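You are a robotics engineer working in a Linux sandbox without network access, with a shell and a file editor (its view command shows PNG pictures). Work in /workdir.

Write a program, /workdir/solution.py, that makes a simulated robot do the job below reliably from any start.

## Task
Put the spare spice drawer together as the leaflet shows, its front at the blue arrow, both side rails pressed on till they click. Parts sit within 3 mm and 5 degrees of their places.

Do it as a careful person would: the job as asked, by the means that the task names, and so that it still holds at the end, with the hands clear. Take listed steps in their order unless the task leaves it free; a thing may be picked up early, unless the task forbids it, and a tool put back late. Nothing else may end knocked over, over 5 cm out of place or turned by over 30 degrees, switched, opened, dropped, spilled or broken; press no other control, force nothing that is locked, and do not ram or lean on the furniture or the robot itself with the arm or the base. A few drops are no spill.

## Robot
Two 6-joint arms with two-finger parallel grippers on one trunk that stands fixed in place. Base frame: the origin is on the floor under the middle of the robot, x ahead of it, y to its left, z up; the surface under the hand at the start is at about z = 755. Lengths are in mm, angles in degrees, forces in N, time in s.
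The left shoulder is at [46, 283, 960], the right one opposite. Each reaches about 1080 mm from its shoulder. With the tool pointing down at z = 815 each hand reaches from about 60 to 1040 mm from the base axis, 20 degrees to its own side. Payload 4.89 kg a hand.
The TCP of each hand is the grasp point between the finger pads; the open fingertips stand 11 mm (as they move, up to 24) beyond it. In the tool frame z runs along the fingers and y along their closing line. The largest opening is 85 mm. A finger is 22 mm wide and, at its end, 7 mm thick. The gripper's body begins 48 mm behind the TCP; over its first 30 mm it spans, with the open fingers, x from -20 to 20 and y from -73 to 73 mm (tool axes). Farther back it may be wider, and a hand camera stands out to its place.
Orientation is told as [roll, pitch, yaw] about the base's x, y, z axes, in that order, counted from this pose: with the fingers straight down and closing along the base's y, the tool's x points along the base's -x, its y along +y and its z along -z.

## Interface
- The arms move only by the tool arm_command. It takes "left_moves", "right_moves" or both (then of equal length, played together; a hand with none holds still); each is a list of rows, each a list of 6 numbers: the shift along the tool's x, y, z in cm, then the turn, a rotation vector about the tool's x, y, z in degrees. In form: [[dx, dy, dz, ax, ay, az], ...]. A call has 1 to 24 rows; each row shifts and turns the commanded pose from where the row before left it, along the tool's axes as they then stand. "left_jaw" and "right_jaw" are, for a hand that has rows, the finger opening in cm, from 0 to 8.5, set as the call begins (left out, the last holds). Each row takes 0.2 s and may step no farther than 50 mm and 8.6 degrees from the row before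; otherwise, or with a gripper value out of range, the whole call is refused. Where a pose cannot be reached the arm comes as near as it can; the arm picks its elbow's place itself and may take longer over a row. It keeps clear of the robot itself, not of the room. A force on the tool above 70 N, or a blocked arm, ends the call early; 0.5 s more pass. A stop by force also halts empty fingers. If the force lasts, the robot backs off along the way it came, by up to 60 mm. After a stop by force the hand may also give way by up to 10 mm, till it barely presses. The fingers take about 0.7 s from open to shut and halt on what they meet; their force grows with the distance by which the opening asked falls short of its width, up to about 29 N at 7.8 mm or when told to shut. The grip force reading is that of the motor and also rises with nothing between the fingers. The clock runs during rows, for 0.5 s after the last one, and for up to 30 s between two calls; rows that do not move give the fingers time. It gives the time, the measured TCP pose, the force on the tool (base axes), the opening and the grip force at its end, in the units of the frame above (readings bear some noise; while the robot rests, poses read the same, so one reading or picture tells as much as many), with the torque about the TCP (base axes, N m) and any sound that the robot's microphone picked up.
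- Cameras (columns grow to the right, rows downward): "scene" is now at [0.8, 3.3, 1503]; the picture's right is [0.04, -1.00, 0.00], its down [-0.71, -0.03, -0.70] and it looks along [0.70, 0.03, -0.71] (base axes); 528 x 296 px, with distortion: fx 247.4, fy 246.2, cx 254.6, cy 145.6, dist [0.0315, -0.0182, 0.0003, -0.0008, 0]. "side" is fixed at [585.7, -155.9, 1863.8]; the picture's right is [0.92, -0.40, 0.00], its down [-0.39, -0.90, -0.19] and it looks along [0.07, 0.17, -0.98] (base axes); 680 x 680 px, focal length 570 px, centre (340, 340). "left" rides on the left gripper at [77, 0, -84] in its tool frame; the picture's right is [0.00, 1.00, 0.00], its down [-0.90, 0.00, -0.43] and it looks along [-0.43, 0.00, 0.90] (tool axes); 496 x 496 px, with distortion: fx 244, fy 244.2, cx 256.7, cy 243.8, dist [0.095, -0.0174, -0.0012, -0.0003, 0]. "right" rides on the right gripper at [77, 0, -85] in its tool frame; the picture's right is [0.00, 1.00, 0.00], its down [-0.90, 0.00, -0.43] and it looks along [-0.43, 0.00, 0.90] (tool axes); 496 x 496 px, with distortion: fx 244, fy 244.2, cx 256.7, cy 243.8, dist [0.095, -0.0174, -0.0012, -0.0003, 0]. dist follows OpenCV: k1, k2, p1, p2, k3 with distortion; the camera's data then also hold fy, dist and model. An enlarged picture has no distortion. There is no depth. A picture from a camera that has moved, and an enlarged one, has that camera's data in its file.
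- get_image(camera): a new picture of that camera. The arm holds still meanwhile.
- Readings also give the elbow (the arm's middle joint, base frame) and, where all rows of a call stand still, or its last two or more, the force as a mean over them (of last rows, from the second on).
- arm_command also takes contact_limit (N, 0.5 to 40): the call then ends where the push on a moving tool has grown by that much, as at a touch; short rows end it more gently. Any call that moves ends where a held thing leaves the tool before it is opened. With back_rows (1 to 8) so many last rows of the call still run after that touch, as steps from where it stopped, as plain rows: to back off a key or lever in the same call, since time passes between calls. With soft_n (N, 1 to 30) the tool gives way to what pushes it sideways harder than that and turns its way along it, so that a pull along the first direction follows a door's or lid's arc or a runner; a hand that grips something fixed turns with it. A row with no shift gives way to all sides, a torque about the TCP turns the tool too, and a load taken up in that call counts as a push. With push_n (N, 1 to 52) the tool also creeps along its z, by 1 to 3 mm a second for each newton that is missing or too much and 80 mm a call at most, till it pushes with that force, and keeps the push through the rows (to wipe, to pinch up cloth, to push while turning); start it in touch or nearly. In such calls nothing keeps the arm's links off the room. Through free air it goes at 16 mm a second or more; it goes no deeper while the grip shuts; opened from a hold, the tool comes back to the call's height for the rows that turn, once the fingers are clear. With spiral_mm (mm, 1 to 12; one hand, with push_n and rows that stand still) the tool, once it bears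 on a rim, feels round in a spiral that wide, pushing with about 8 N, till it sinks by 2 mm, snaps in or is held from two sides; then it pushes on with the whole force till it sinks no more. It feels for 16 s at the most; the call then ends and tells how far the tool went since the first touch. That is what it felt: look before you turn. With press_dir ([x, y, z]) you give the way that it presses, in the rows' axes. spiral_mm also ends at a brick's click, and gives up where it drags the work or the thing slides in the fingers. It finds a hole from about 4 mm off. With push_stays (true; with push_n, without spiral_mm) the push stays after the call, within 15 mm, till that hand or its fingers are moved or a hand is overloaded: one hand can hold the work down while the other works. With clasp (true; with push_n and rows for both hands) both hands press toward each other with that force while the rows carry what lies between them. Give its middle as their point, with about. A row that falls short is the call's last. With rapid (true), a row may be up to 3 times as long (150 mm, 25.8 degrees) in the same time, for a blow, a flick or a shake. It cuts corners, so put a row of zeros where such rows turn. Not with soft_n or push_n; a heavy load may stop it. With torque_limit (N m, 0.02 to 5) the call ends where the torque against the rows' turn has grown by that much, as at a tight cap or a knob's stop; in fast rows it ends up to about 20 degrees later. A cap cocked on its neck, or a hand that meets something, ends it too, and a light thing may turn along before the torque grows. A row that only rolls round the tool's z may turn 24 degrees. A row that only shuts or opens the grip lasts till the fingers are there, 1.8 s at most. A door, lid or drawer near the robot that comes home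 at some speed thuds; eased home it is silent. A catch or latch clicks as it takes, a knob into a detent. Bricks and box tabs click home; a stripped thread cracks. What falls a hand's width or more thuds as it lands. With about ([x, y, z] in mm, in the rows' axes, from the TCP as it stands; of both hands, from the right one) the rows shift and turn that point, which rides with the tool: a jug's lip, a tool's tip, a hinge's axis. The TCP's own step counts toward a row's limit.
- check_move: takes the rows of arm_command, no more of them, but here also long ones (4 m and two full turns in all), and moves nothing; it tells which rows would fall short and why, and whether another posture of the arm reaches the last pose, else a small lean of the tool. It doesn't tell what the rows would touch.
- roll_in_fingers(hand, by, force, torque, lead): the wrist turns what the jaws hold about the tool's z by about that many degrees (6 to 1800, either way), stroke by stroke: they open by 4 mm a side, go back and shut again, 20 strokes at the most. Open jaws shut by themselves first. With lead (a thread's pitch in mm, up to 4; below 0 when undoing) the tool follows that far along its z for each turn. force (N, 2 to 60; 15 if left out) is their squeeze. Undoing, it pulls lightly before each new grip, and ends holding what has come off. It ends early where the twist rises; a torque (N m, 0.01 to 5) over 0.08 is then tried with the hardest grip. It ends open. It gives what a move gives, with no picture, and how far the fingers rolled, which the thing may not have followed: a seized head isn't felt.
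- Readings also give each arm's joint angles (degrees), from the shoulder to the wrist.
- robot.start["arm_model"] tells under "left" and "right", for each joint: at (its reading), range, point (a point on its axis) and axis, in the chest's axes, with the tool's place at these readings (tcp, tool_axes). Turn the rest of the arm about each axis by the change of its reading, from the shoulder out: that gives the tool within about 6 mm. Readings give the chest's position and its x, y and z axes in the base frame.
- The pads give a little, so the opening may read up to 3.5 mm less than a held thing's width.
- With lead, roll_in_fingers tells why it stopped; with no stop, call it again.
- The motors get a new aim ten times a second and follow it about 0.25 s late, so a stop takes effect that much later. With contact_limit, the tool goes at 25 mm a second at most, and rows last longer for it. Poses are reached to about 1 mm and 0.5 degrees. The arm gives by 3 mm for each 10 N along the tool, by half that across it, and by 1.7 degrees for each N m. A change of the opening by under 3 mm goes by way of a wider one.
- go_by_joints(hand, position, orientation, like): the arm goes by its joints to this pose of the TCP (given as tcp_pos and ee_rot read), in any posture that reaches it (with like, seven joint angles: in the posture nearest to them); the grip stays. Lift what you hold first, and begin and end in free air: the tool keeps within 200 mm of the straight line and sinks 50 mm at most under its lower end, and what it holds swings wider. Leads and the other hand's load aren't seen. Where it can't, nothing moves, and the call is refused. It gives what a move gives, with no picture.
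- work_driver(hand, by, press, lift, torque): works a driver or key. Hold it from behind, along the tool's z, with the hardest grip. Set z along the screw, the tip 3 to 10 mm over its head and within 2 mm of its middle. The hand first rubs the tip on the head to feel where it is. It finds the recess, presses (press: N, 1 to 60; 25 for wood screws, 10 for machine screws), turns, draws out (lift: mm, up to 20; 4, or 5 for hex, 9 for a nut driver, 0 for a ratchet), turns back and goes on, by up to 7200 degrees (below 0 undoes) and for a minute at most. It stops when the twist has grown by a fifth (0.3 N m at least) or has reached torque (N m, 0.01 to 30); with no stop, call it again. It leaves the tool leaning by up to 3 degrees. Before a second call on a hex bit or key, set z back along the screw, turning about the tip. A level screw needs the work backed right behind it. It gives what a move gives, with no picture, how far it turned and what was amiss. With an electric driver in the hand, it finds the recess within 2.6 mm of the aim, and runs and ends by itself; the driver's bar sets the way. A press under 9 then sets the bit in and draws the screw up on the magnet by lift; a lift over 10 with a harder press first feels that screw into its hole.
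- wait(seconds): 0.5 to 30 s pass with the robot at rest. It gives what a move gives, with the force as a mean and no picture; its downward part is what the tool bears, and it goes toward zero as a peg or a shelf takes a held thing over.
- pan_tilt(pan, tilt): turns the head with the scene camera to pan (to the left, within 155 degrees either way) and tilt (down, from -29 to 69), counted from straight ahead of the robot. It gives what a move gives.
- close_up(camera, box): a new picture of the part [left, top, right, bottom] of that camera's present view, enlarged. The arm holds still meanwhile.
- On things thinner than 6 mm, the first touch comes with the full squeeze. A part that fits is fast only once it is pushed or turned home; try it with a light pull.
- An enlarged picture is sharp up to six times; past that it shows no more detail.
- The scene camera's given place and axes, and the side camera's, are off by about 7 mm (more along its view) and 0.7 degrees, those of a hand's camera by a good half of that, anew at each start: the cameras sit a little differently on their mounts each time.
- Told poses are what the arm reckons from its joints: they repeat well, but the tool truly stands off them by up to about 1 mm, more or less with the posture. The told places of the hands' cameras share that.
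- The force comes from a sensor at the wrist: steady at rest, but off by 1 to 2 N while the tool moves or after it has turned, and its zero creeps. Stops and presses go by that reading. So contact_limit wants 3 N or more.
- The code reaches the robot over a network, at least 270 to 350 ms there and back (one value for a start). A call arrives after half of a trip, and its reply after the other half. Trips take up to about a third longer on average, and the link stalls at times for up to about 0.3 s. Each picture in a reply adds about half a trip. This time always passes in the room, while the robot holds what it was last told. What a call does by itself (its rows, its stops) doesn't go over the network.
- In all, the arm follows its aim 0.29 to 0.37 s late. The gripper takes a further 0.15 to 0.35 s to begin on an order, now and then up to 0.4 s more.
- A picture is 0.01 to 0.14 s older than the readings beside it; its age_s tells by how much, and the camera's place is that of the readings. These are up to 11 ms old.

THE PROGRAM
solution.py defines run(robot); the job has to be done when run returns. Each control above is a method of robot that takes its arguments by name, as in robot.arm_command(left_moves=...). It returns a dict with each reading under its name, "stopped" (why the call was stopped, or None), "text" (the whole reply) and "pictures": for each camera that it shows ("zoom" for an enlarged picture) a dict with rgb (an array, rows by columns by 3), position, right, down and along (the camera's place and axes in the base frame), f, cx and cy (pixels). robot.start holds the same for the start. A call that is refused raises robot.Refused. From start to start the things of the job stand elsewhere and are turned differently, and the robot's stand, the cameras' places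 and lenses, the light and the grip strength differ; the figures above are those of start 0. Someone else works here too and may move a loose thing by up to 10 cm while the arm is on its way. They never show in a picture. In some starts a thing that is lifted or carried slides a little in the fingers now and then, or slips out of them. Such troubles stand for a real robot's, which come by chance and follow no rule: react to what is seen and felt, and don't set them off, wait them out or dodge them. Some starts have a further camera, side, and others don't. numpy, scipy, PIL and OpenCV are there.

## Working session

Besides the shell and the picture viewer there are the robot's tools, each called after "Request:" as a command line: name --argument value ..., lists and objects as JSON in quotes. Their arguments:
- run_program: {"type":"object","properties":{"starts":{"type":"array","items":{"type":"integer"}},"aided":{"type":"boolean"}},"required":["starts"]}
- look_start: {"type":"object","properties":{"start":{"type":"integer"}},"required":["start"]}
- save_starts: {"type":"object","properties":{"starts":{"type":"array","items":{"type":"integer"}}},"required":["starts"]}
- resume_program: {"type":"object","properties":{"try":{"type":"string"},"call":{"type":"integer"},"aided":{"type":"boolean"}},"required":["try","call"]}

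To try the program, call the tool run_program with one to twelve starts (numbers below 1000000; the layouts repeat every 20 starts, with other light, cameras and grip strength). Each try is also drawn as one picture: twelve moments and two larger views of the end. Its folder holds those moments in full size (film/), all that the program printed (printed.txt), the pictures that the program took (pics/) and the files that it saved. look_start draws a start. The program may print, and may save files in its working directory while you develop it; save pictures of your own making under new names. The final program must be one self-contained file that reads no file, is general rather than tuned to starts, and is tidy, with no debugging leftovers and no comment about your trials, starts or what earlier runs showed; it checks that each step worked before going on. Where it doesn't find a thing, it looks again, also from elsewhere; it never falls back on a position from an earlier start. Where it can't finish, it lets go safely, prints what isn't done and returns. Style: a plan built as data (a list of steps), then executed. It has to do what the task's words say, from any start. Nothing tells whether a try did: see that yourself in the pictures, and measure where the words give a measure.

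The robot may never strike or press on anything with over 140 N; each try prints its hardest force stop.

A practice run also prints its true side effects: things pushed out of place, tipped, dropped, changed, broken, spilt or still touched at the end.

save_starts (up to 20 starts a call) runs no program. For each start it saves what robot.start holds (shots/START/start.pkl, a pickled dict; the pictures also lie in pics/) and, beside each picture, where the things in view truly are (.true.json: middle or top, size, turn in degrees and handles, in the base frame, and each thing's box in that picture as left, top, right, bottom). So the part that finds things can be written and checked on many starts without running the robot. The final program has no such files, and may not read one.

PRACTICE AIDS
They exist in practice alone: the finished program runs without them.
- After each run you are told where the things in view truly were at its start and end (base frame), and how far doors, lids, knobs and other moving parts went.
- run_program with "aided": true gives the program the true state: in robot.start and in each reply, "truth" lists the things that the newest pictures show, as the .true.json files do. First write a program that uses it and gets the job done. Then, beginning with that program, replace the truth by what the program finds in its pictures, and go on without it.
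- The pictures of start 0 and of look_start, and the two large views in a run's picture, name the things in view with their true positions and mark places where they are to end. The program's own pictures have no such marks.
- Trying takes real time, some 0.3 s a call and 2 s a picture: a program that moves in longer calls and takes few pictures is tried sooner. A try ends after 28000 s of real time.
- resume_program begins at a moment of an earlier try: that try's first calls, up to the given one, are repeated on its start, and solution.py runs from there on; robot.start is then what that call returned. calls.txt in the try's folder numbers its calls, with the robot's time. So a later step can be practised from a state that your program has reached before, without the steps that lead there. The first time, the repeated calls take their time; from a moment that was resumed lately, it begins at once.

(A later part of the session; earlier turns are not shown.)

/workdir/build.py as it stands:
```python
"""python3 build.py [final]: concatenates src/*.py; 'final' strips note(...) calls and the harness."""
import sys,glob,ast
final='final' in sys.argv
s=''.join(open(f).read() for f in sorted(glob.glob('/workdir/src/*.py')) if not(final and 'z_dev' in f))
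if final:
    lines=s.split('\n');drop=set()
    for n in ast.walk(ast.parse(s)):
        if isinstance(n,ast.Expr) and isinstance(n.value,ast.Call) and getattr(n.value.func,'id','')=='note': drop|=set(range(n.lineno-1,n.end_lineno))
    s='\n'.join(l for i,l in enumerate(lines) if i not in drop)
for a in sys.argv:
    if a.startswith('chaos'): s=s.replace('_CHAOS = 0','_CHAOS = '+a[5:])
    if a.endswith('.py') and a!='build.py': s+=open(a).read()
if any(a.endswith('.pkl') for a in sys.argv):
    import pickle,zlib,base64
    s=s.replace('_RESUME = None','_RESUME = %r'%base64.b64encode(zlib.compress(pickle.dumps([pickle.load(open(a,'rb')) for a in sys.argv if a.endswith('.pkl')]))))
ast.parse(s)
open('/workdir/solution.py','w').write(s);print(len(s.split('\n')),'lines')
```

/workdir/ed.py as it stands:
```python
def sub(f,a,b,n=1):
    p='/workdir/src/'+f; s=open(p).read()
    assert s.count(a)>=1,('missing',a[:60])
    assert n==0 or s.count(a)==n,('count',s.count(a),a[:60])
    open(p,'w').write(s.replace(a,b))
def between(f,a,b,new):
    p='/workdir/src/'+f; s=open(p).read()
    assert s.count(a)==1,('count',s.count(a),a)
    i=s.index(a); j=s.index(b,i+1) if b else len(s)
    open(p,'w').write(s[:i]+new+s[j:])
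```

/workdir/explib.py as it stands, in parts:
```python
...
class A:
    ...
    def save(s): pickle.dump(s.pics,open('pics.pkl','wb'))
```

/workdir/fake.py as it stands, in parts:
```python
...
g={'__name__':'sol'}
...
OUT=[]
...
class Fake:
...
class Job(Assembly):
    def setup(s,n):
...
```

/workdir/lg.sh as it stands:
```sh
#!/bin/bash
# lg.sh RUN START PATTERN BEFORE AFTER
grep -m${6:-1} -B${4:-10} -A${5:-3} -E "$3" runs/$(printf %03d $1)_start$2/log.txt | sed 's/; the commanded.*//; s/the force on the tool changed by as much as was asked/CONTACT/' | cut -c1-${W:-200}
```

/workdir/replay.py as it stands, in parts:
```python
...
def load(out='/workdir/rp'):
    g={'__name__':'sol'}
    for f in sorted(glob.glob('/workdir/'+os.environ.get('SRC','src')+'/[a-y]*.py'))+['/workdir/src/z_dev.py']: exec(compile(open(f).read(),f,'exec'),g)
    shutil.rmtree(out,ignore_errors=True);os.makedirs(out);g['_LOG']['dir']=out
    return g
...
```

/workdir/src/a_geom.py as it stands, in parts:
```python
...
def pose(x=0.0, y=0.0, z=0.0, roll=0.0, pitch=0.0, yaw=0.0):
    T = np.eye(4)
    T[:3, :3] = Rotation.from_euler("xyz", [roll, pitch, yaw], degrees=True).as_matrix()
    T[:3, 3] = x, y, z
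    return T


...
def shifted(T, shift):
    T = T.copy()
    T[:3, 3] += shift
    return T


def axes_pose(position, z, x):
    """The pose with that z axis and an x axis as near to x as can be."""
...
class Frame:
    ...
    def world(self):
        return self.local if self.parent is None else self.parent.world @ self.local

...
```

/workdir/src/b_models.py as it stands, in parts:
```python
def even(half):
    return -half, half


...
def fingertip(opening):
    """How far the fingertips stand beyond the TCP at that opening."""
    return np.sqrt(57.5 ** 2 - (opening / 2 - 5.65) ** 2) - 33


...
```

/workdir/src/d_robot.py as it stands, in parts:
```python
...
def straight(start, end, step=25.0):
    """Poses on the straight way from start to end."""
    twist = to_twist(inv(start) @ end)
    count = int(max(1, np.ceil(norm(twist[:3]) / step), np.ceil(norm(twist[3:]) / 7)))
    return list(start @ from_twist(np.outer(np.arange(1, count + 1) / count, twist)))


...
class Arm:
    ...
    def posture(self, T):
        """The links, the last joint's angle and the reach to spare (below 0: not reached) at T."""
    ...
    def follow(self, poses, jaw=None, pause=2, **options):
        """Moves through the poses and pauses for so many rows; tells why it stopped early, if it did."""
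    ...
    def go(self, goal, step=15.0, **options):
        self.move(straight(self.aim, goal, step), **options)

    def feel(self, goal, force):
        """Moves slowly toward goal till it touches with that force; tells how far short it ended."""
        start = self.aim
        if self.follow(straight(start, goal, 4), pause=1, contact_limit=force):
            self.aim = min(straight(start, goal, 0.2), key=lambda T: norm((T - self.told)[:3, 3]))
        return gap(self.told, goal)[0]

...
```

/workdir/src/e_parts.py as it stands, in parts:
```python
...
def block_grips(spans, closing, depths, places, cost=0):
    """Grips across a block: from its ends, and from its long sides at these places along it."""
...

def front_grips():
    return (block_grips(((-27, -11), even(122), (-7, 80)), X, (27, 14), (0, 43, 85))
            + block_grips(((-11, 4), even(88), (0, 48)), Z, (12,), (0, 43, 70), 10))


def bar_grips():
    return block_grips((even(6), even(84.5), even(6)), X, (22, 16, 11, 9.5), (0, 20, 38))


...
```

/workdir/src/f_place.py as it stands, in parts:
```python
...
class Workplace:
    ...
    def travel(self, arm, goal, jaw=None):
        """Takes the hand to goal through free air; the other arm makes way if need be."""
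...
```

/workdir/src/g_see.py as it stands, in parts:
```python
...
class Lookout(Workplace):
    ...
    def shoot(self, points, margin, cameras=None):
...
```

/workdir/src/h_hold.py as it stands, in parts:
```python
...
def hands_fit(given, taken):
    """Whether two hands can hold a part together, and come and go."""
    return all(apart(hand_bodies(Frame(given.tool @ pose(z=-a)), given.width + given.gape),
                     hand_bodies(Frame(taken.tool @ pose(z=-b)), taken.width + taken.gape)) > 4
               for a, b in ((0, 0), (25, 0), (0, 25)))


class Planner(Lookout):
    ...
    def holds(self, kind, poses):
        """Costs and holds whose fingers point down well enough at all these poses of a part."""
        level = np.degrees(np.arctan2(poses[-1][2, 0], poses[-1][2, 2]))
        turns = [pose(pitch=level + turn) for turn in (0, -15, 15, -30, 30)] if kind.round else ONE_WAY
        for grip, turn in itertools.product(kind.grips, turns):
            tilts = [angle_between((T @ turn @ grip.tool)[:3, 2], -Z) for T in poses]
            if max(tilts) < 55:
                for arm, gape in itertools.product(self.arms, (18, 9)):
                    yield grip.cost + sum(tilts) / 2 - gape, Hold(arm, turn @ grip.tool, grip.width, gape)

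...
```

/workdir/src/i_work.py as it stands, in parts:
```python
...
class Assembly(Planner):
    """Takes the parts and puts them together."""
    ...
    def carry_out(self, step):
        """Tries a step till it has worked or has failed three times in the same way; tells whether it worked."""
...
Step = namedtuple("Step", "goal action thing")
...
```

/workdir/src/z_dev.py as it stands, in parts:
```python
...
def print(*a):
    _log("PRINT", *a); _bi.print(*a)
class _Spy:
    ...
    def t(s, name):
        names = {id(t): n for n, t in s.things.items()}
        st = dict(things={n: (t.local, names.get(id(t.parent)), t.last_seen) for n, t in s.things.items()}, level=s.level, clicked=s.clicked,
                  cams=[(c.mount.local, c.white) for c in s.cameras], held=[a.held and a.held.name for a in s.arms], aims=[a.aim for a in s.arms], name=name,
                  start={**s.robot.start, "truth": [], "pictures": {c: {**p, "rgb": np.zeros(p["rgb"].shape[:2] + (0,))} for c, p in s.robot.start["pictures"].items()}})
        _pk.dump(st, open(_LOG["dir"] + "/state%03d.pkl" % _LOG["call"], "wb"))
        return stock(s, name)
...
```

```bash
cd /workdir; cat runs/013_start30/printed.txt | cut -c1-200; W=230 ./lg.sh 13 30 "relay" 4 14 1; cat rp/013_start30/log.txt | tail -3 | cut -c1-200; ls rp/013_start30 | grep state
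```

```text
While trying to fit the lengthwise divider: the part has left the left hand
While trying to fit the lengthwise divider: the part has left the left hand
While trying to fit the bar handle: the part has left the right hand
While trying to fit the bar handle: the part has left the right hand
While trying to fit the bar handle: the fingers met something on their way to the bar handle
While trying to fit the bar handle: the fingers met something on their way to the bar handle
While trying to fit the bar handle: the fingers met something on their way to the bar handle
While trying to take the hands away: there is no room to put the bar handle down
While trying to take the hands away: there is no room to put the bar handle down
While trying to take the hands away: there is no room to put the bar handle down
Not done: fit the bar handle; fit the label clip; look the drawer over; make sure that the back panel is still home; make sure that the drawer front is still home; make sure that the lengthwise divide
  c143 t389 L n12 {'contact_limit': 8} [658.4, 77.0, 786.1] [-0.3, 0.3, -34.5] F [0.4, 0.2, 0.5] w 64.20
  c144 t391 L n4 {'jaw': 0.0} [658.4, 76.9, 786.3] [-0.3, 0.3, -34.5] F [0.2, 0.5, 0.4] w 46.00
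  c145 t395 L n13  [658.3, 76.2, 887.5] [-0.3, 0.3, -34.5] F [-0.6, 0.4, -1.0] w 46.00
      truth lengthwise divider [640.0, 89.0, 867.0] -34.00 90
#71 998s relay lengthwise divider left [-21.32 22.00 23.00 -69.28 69.28 -69.28] [0.00 -22.00 42.41 127.28 127.28 0.00] [802.21 -6.50 874.72 23.51 40.73 -56.77]
  c146 t408 L n18  [821.7, 3.5, 906.3] [-45.4, 0.0, 29.9] F [1.9, -2.4, -1.3] w 46.00
      truth lengthwise divider [810.0, -21.0, 892.0] 30.00 45
  c147 t414 R n24 {'jaw': 3.0} [717.4, -197.1, 975.8] [-23.9, 23.1, -108.3] F [-5.4, 0.1, -5.9] w 29.60
  c148 t417 R n11 {'jaw': 3.0} [817.5, -76.9, 943.6] [-44.9, -0.2, -149.8] F [-5.9, -1.4, -6.6] w 29.60
#72 1040s settle lengthwise divider [20.91 23.14 20.97 -36.51 -89.30 126.39] True M(0.83 0.62)
  c152 t421 R n4 {'jaw': 2.3} [812.3, -68.0, 933.6] [-44.6, 0.2, -149.8] F [-5.2, -0.6, -7.0] w 22.80
  c153 t424 R n12 {'contact_limit': 8} [798.7, -42.5, 904.5] [-44.7, 0.2, -149.8] F [0.3, 0.1, 0.3] w 22.80
  c154 t427 R n4 {'jaw': 0.0} [797.8, -42.4, 904.5] [-44.7, 0.2, -149.9] F [0.2, -0.3, -0.1] w 4.90
  c155 t429 L n4 {'jaw': 5.4} [821.6, 3.6, 906.4] [-45.4, 0.0, 29.9] F [2.2, -2.3, -0.7] w 54.00
  c156 t431 L n6  [802.2, 37.5, 945.3] [-45.4, 0.0, 29.9] F [2.2, -2.1, -0.9] w 54.00
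  c157 t436 L n21 {'jaw': 8.5} [450.3, 519.1, 1061.3] [-0.1, 0.1, 0.2] F [0.3, -1.2, -0.3] w 84.70
  c158 t442 R n24  [658.2, 50.4, 905.6] [0.0, -0.1, -6.0] F [3.1, 0.5, 4.2] w 4.90
      truth lengthwise divider [637.0, 53.0, 888.0] 174.00 0
  c159 t444 R n1  [658.2, 50.4, 905.5] [0.0, -0.1, -6.1] F [2.4, 0.2, 4.4] w 4.90
  c352 t848 L n15 {'jaw': 8.5} [564.3, -25.1, 986.5] [0.0, -44.9, -49.8] F [2.1, -1.5, -0.1] w 84.70
#157 293s settle bar handle [687.78 -189.24 776.59 -0.90 -33.47 4.44] True M(0.42 0.25) M(0.52 0.38) M(0.54 0.35) M(0.45 0.28)
#158 293s settle bar handle [689.72 -189.41 773.90 -0.09 -42.64 4.63] True M(0.72 0.63)
state101.pkl
state122.pkl
state316.pkl
state341.pkl
```

```bash
cd /workdir; W=230 ./lg.sh 13 30 "relay bar" 10 16 1
```

```text
#157 1907s settle bar handle [687.78 -189.24 776.59 -0.90 -33.47 4.44] True M(0.42 0.25) M(0.52 0.38) M(0.54 0.35) M(0.45 0.28)
#158 1915s settle bar handle [689.72 -189.41 773.90 -0.09 -42.64 4.63] True M(0.72 0.63)
#159 2085s hold bar handle right 9 [13.30 -38.00 14.26 102.14 -102.14 -40.24]
  c357 t888 R n20 {'jaw': 3.0} [692.9, -226.6, 848.5] [0.0, -0.1, 94.7] F [-0.5, 0.0, -0.4] w 30.00
#160 2111s settle bar handle [689.95 -189.66 773.66 0.06 -42.91 4.44] True M(0.81 0.73)
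  c361 t891 R n4 {'jaw': 2.1} [692.8, -227.6, 833.2] [0.0, -0.1, 94.7] F [-0.5, 0.2, 0.3] w 20.90
  c362 t895 R n12 {'contact_limit': 8} [692.6, -227.7, 793.8] [0.0, -0.1, 94.7] F [-0.2, 0.1, -0.2] w 20.90
  c363 t897 R n4 {'jaw': 0.0} [692.6, -227.7, 793.9] [0.0, 0.0, 94.7] F [0.1, 0.3, -0.1] w 12.20
  c364 t900 R n12  [692.7, -227.9, 889.1] [0.0, 0.0, 94.7] F [0.1, -0.1, -0.8] w 12.20
      truth bar handle [705.0, -189.0, 884.0] -85.00 43
#161 2173s relay bar handle right [13.30 -38.00 14.26 102.14 -102.14 -40.24] [0.22 3.20 10.04 121.36 121.64 -14.10] [827.59 -13.08 888.17 -8.90 -23.30 -73.65]
  c365 t934 L n15  [450.4, 519.5, 1059.9] [0.0, -0.2, -0.3] F [0.2, -3.8, -0.5] w 84.70
  c366 t939 R n18  [791.0, -30.6, 903.7] [20.8, -6.6, 16.7] F [-3.5, 1.3, -3.4] w 12.20
      truth bar handle [832.0, -32.0, 898.0] -163.00 23
  c367 t946 L n24 {'jaw': 3.0} [649.0, 268.9, 1077.9] [0.7, -11.2, -94.2] F [0.4, -0.2, -0.5] w 30.40
  c368 t951 L n24 {'jaw': 3.0} [829.5, 11.4, 947.4] [20.8, -4.9, -167.7] F [0.3, 1.1, 0.3] w 30.40
#162 2243s settle bar handle [-37.93 0.73 19.56 179.58 43.32 -90.37] True M(0.81 0.69)
  c372 t955 L n3 {'jaw': 3.0} [827.5, 7.1, 936.9] [20.8, -4.9, -167.7] F [0.8, 1.2, 0.6] w 30.40
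  c373 t958 L n12 {'contact_limit': 8} [829.0, -4.1, 905.0] [22.1, -4.9, -167.3] F [-0.3, 0.6, -0.9] w 30.40 stopped in row 12 (left hand): CONTACT (hand on the other arm)
      truth bar handle [833.0, -36.0, 895.0] -164.00 22
PRINT While trying to fit the bar handle: the fingers met something on their way to the bar handle
  c374 t960 L n4  [828.5, 15.5, 951.8] [21.9, -4.9, -167.2] F [0.2, -0.1, -1.1] w 30.40
  c375 t961 L n3  [828.5, 15.4, 951.9] [21.9, -4.9, -167.2] F [-0.1, -0.6, -0.7] w 30.40
  c376 t963 R n3  [791.6, -33.5, 901.4] [21.9, -6.2, 16.0] F [-3.5, 0.8, -3.6] w 12.20
  c377 t969 L n24 {'jaw': 8.5} [629.0, 294.5, 1085.4] [-0.6, -10.6, -85.8] F [-0.6, -1.6, -1.1] w 84.70
  c378 t975 L n24 {'jaw': 8.5} [448.2, 519.3, 1060.0] [0.0, -0.1, 0.1] F [-1.2, -4.8, -0.5] w 84.70
#163 2276s settle base [635.63 52.54 754.78 -0.01 -0.07 -5.82] True M(0.74 0.59)
```

```bash
cd /workdir; cat > pt.py <<'EOF'
"""Planner test from saved states: python3 pt.py rp/013_start21/state131.pkl ..."""
from fake import *
import fake
def restore(path):
    st=pickle.load(open(path,'rb'));r=Fake(0);r.start=st['start'];r.r=dict(r.start)
    s=Job(r)
    for n,(local,parent,seen) in st['things'].items(): t=s.things[n];t.local,t.parent,t.last_seen=local,s.things.get(parent),seen
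    s.table.local,s.clicked,s.calibrated=pose(z=st['level']),st['clicked'],True
    for a,h,aim in zip(s.arms,st['held'],st['aims']):
        a.held=s.things.get(h);r.T[a.name]=aim;a.aim=aim;a.follow([],jaw=12 if h else 85)
    n=int(path.split('start')[1].split('/')[0])%20
    j=Job(Fake(n));j.setup(n);s.leaflet.local=j.leaflet.local
    return s,st['name']
def rpy(T): return np.r_[T[:3,3],Rotation.from_matrix(T[:3,:3]).as_euler('xyz',degrees=True)]
if __name__=='__main__':
    for p in sys.argv[1:]:
        s,name=restore(p);OUT.clear();t=time.time();g['ATTEMPTS']=1
        T=s.things[name].world
        print(p,name,rpy(T),'axes',(T[:3,:3].T*100).ravel(),'base',rpy(s.base.world),'racks',rpy(s.racks[0].world),rpy(s.racks[1].world))
        s.carry_out(Step('fit',Assembly.mount,name));s.carry_out(Step('w',Assembly.withdraw,None))
        print('   %ds'%(time.time()-t),' | '.join(OUT),flush=True)
EOF
python3 pt.py rp/013_start20/state142.pkl rp/013_start21/state131.pkl rp/013_start23/state146.pkl rp/013_start24/state104.pkl; ls runs/013_start21; ls rp/013_start30 | grep state
```

```text
rp/013_start20/state142.pkl lengthwise divider [721. 177. 760. 168. -89.  90.] axes [  0.   1. 100.  98. -21.   0.  21.  98.  -1.] base [711.  33. 755.   0.  -0.  -9.] racks [699. 338. 755.  -0.   0.  -3.] [ 686. -332.  755.    0.   -0.   -9.]
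   6s <<While trying to fit: no grip on the lengthwise divider serves>>
rp/013_start21/state131.pkl drawer front [ 755. -289.  815. -177.   41.  173.] axes [-75.  10. -66.  16.  99.  -4.  65. -14. -75.] base [683. -28. 755.  -0.  -0.  -4.] racks [655. 246. 755.  -0.   0. -22.] [ 698. -398.  755.    0.    0.  -12.]
   7s <<While trying to fit: no grip on the drawer front serves>>
rp/013_start23/state146.pkl drawer front [ 771. -181.  784.  180.   62. -156.] axes [-42. -19. -89. -41.  91.   0.  81.  37. -46.] base [570.  22. 755.   0.   0.   7.] racks [551. 374. 755.  -0.   0.  -6.] [ 669. -267.  755.    0.    0.   22.]
   3s <<While trying to fit: no grip on the drawer front serves>>
rp/013_start24/state104.pkl drawer front [ 775. -251.  771. -109.   83.  -87.] axes [  1. -12. -99. -38.  92. -11.  93.  38.  -4.] base [718. -10. 754.  -0.   0.  18.] racks [689. 274. 754.   0.   0.   2.] [ 696. -350.  754.    0.    0.    6.]
   5s <<While trying to fit: no grip on the drawer front serves>>
calls.txt
case014_confirm.pkl
case030_discover.pkl
case032_discover.pkl
case062_discover.pkl
film
film.png
log.txt
n001.jpg
n002.jpg
n003.jpg
n004.jpg
n005.jpg
n006.jpg
n007.jpg
n008.jpg
n009.jpg
n010.jpg
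n011.jpg
n012.jpg
n013.jpg
n014.jpg
n015.jpg
n016.jpg
n017.jpg
n018.jpg
n019.jpg
n020.jpg
n021.jpg
n022.jpg
n023.jpg
n024.jpg
n025.jpg
n027.jpg
n028.jpg
n029.jpg
n030.jpg
n031.jpg
n032.jpg
n034.jpg
n037.jpg
n040.jpg
n042.jpg
n044.jpg
n045.jpg
n046.jpg
n048.jpg
n049.jpg
n051.jpg
n053.jpg
n054.jpg
n055.jpg
n059.jpg
n060.jpg
n061.jpg
n062.jpg
n063.jpg
n064.jpg
n065.jpg
n066.jpg
n067.jpg
pics
printed.txt
replies.pkl
solution.py
state101.pkl
state122.pkl
state316.pkl
state341.pkl
```

```bash
cd /workdir; for s in 20 21 23 24; do ls runs/013_start$s/film | tail -3 | tr '\n' ' '; done; python3 -c "
from PIL import Image
import glob
ims=[Image.open(sorted(glob.glob(f'runs/013_start{s}/film/*'))[-1]) for s in (20,21,23,24)]
print([i.size for i in ims])
w,h=ims[0].size;k=760/w;ims=[i.resize((760,int(h*k))) for i in ims];w,h=ims[0].size
o=Image.new('RGB',(2*w,2*h))
for i,m in enumerate(ims): o.paste(m,(i%2*w,i//2*h))
o.save('v/x.jpg')"
```

```text
09_331s.png 10_424s.png 11_474s.png 09_348s.png 10_432s.png 11_501s.png 09_327s.png 10_424s.png 11_477s.png 09_281s.png 10_325s.png 11_370s.png [(640, 400), (640, 400), (640, 400), (640, 400)]
```

View /workdir/v/x.jpg

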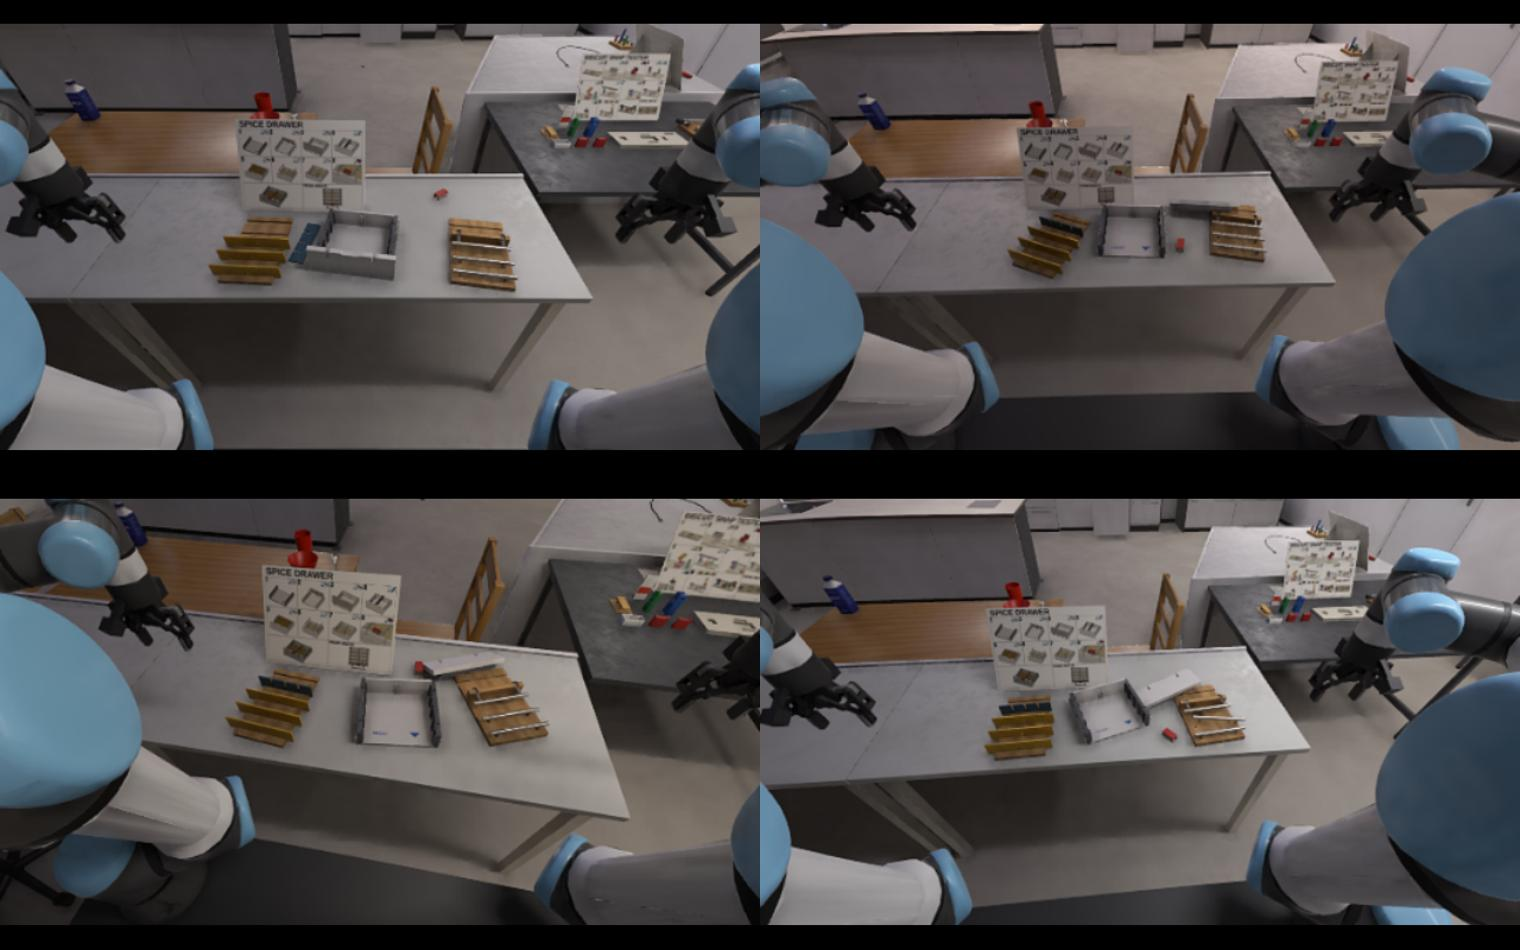

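```bash
cd /workdir; W=150 ./lg.sh 13 22 "hold drawer front" 0 12 1;  W=150 ./lg.sh 13 22 "hold bar handle" 0 8 1; grep -h "CHAOS drop\|has left" runs/01[23]_start*/log.txt | awk '{print}' | sed 's/PRINT While trying to fit the//; s/: the part.*//' | cut -c1-40 | grep -v CHAOS | sort | uniq -c;  for f in runs/0{09,10,11,12,13}_start*/log.txt; do awk -v f=$f '/CHAOS drop/{c=1} /has left/{if(!c)print f,$0; c=0}' $f; done | cut -c1-140
```

```text
#61 773s hold drawer front right 18 [-19.00 0.00 77.45 127.28 -127.28 0.00]
  c113 t329 R n11 {'jaw': 3.4} [862.6, -297.9, 900.5] [-0.6, 0.0, 106.7] F [-1.4, 0.2, 0.3] w 34.40
#62 785s settle drawer front [113.97 0.65 12.91 0.07 0.01 -0.04] True M(0.77 0.58)
  c117 t332 R n3 {'jaw': 3.4} [861.7, -296.8, 885.9] [0.0, -0.1, 106.7] F [-0.7, 0.1, 0.2] w 34.40
  c118 t336 R n12 {'contact_limit': 8} [861.8, -297.0, 847.0] [-0.1, -0.1, 106.7] F [-0.2, 0.4, 0.4] w 34.40
  c119 t338 R n4 {'jaw': 0.0} [861.9, -296.9, 847.1] [-0.1, -0.1, 106.7] F [0.2, 1.6, 0.7] w 16.00
  c120 t342 R n13  [861.9, -297.4, 948.7] [0.0, -0.1, 106.7] F [0.0, 0.6, -3.5] w 16.00
      truth drawer front [872.0, -294.0, 908.0] -73.00 0
  c121 t346 R n16  [592.4, -6.0, 947.7] [0.3, -0.2, 93.8] F [0.0, 0.4, -3.1] w 16.00
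      truth drawer front [602.0, -5.0, 907.0] -86.00 0
  c122 t348 L n6 {'jaw': 8.5} [549.1, 164.5, 973.6] [-0.1, -48.1, -69.9] F [1.0, 1.0, -0.2] w 85.10
#63 822s settle drawer front [-0.18 -19.43 78.70 179.92 0.28 -89.91] True M(0.78 0.65)
#64 823s settle base [701.52 0.85 755.09 0.02 -0.00 3.61] True M(0.71 0.64)
#173 1991s hold bar handle right 9 [0.13 0.00 8.50 126.82 -126.82 -1.00]
  c373 t968 R n20 {'jaw': 3.0} [761.0, -328.1, 855.6] [-3.2, 0.0, 106.8] F [-2.8, -1.5, -0.4] w 29.60
#174 2001s settle bar handle [-7.57 0.85 36.84 0.22 -3.37 0.01] True M(0.82 0.72)
  c377 t971 R n3 {'jaw': 2.1} [761.0, -327.3, 840.8] [-3.2, 0.0, 106.8] F [-3.1, -1.1, -1.1] w 20.30
  c378 t974 R n12 {'contact_limit': 8} [763.1, -327.1, 801.6] [-3.2, 0.0, 106.8] F [0.5, -0.7, 1.0] w 20.30
  c379 t976 R n4 {'jaw': 0.0} [763.1, -327.1, 801.7] [-2.7, -0.1, 106.8] F [-0.2, 0.0, 0.3] w 11.60
  c380 t980 R n10  [763.3, -327.3, 880.0] [-2.7, -0.1, 106.8] F [0.2, -0.1, -0.2] w 11.60
      truth bar handle [785.0, -320.0, 872.0] -73.00 4
  c381 t985 L n24  [450.0, 520.1, 1059.3] [-0.1, 0.2, 0.2] F [0.0, -0.5, -1.5] w 85.10
      7  back panel
      5  bar handle
      3  drawer front
      2  front cross divider
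      3  label clip
      4  lengthwise divider
      1  middle cross divider
      3  rear cross divider
      1  right side rail
runs/012_start19/log.txt PRINT While trying to fit the back panel: the part has left the left hand
runs/012_start5/log.txt PRINT While trying to fit the back panel: the part has left the left hand
runs/013_start29/log.txt PRINT While trying to fit the front cross divider: the part has left the left hand
runs/013_start30/log.txt PRINT While trying to fit the lengthwise divider: the part has left the left hand
runs/013_start30/log.txt PRINT While trying to fit the bar handle: the part has left the right handawk: fatal: cannot open file `runs/009_start*/log.txt' for reading: No such file or directory
```

```bash
cd /workdir; cat > /tmp/e.py <<'EOF'
from ed import *
between('e_parts.py','def front_grips():','def bar_grips','''def front_grips():
    return (block_grips(((-27, -11), even(122), (-7, 80)), X, (27, 14), (0, 43, 85, 111))
            + block_grips(((-27, 4), even(97.5), (0, 48)), X, (24, 12), (22, 62), 10)
            + block_grips(((-11, 4), even(88), (0, 48)), Z, (12,), (0, 43, 70), 10))


''')
sub('h_hold.py','if max(tilts) < 55:','if max(tilts) < 70:')
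sub('h_hold.py','taken.width + taken.gape)) > 4','taken.width + taken.gape)) > 8')
EOF
PYTHONPATH=. python3 /tmp/e.py; python3 pt.py rp/013_start21/state131.pkl rp/013_start23/state146.pkl rp/013_start24/state104.pkl;ls rp/013_start30 | grep state
```

```text
rp/013_start21/state131.pkl drawer front [ 755. -289.  815. -177.   41.  173.] axes [-75.  10. -66.  16.  99.  -4.  65. -14. -75.] base [683. -28. 755.  -0.  -0.  -4.] racks [655. 246. 755.  -0.   0. -22.] [ 698. -398.  755.    0.    0.  -12.]
   28s dr:R y23 l-48 t-179 | RELAY(131)
rp/013_start23/state146.pkl drawer front [ 771. -181.  784.  180.   62. -156.] axes [-42. -19. -89. -41.  91.   0.  81.  37. -46.] base [570.  22. 755.   0.   0.   7.] racks [551. 374. 755.  -0.   0.  -6.] [ 669. -267.  755.    0.    0.   22.]
   22s dr:R y-113 l24 t-179 | RELAY(132)
rp/013_start24/state104.pkl drawer front [ 775. -251.  771. -109.   83.  -87.] axes [  1. -12. -99. -38.  92. -11.  93.  38.  -4.] base [718. -10. 754.  -0.   0.  18.] racks [689. 274. 754.   0.   0.   2.] [ 696. -350.  754.    0.    0.    6.]
   9s <<While trying to fit: no grip on the drawer front serves>>
state101.pkl
state122.pkl
state316.pkl
state341.pkl
state373.pkl
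```

```bash
cd /workdir; cat > exp.py <<'EOF'

def _experiment(s):
    part = s.things["lengthwise divider"]; arm = s.arms[0]
    s.leaflet.local = shifted(s.leaflet.local, 60 * X)
    along = part.world[:3, 1] * np.sign(part.world[0, 1]) * [1, 1, 0]
    top = part.middle + 2.5 * Z
    tool = axes_pose(top + Z * fingertip(0), -Z, np.cross(along, -Z))
    if abs(arm.posture(tool).roll) > 120: tool = tool @ pose(yaw=180)
    s.travel(arm, shifted(tool, 80 * Z), 0)
    arm.go(shifted(tool, 8 * Z))
    arm.feel(shifted(tool, -8 * Z), 5)
    s.shoot(part.corners, 60, [s.head])
    print(arm.follow(straight(arm.aim, shifted(arm.aim, 30 * along), 5)))
    s.shoot(part.corners, 60, [s.head])
    print(arm.follow(straight(arm.aim, shifted(arm.aim, 40 * along), 5), push_n=8))
    s.shoot(part.corners, 60, [s.head])
    arm.go(shifted(arm.aim, 80 * Z))
    s.shoot(part.corners, 60, [s.head])
EOF
python3 build.py rp/013_start20/state142.pkl exp.py; sed -n 140,144p runs/013_start20/calls.txt
```

```text
2084 lines
140 399.8 s close_up
141 406.2 s arm_command
142 406.6 s close_up
143 423.6 s arm_command
144 429.6 s arm_command
```

Request:
resume_program --try "013_start20" --call 142 --aided true

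```text
start 20: the program ran to its end; ended at 426 s after 10 calls; force stops 0; side effects: none; picture: runs/014_start20/film.png
truly, at the start (base frame, mm): drawer base middle [709.0, 33.0, 784.0], turned -99.0 degrees; back panel middle [805.0, 331.0, 790.0], turned -93.0 degrees; drawer front middle [789.0, -348.0, 806.0], turned -99.0 degrees; lengthwise divider middle [753.0, 334.0, 784.0], turned -93.0 degrees; cross divider middle [698.0, 337.0, 784.0], turned -93.0 degrees; cross divider middle [643.0, 340.0, 784.0], turned -93.0 degrees; cross divider middle [588.0, 344.0, 784.0], turned -93.0 degrees; bar handle middle [699.0, -334.0, 793.0], turned -99.0 degrees; label clip middle [961.0, -261.0, 766.0], turned -55.0 degrees; side rail middle [572.0, -314.0, 780.0], turned -9.0 degrees; side rail middle [621.0, -322.0, 780.0], turned -9.0 degrees; fittings rack middle [685.0, -332.0, 778.0], turned -99.0 degrees; panel rack middle [698.0, 337.0, 762.0], turned -93.0 degrees; leaflet middle [970.0, 224.0, 888.0], turned -91.0 degrees
truly, at the end (base frame, mm): drawer base middle [709.0, 33.0, 784.0], turned -99.0 degrees; back panel middle [796.0, 20.0, 792.0], turned -99.0 degrees; drawer front middle [611.0, 49.0, 801.0], turned -99.0 degrees; lengthwise divider middle [779.0, 188.0, 757.0], turned -12.0 degrees; cross divider middle [698.0, 338.0, 784.0], turned -93.0 degrees; cross divider middle [643.0, 340.0, 784.0], turned -93.0 degrees; cross divider middle [588.0, 344.0, 784.0], turned -93.0 degrees; bar handle middle [699.0, -334.0, 793.0], turned -99.0 degrees; label clip middle [961.0, -261.0, 766.0], turned -55.0 degrees; side rail middle [572.0, -314.0, 780.0], turned -9.0 degrees; side rail middle [621.0, -322.0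, 780.0], turned -9.0 degrees; leaflet middle [970.0, 224.0, 888.0], turned -91.0 degrees; panel rack middle [698.0, 337.0, 762.0], turned -93.0 degrees
None
None
```

```bash
cd /workdir; cut -c1-220 runs/014_start20/log.txt; ls rp/013_start30 | grep state
```

```text
  c1 t411 L n18 {'jaw': 0.0} [726.8, 200.0, 866.0] [-0.1, -0.1, -102.0] F [-0.4, 0.6, 0.2] w 0.00
  c2 t414 L n7  [726.9, 199.8, 794.3] [0.0, 0.0, -102.4] F [-0.8, 0.1, 0.2] w 0.00
  c3 t416 L n6 {'contact_limit': 5} [727.1, 199.5, 784.3] [0.1, 0.0, -102.4] F [0.2, 0.7, 0.8] w 0.00 stopped in row 5 (left hand): the force on the tool changed by as much as was asked; the commanded pose now lies on th
  c5 t419 L n8  [756.0, 193.5, 784.5] [0.0, 0.0, -102.4] F [-0.3, 0.5, -0.1] w 0.00
      truth lengthwise divider [740.0, 197.0, 757.0] -12.00 90
PRINT None
  c7 t422 L n10 {'push_n': 8} [795.6, 185.0, 784.3] [0.2, 0.0, -102.4] F [-2.5, 1.3, 9.2] w 0.00
      truth lengthwise divider [779.0, 188.0, 757.0] -12.00 90
PRINT None
  c9 t425 L n8  [795.1, 184.9, 859.7] [0.0, 0.0, -102.4] F [-0.3, 0.7, -0.5] w 0.00
END 326s
state101.pkl
state122.pkl
state316.pkl
state341.pkl
state373.pkl
state392.pkl
```

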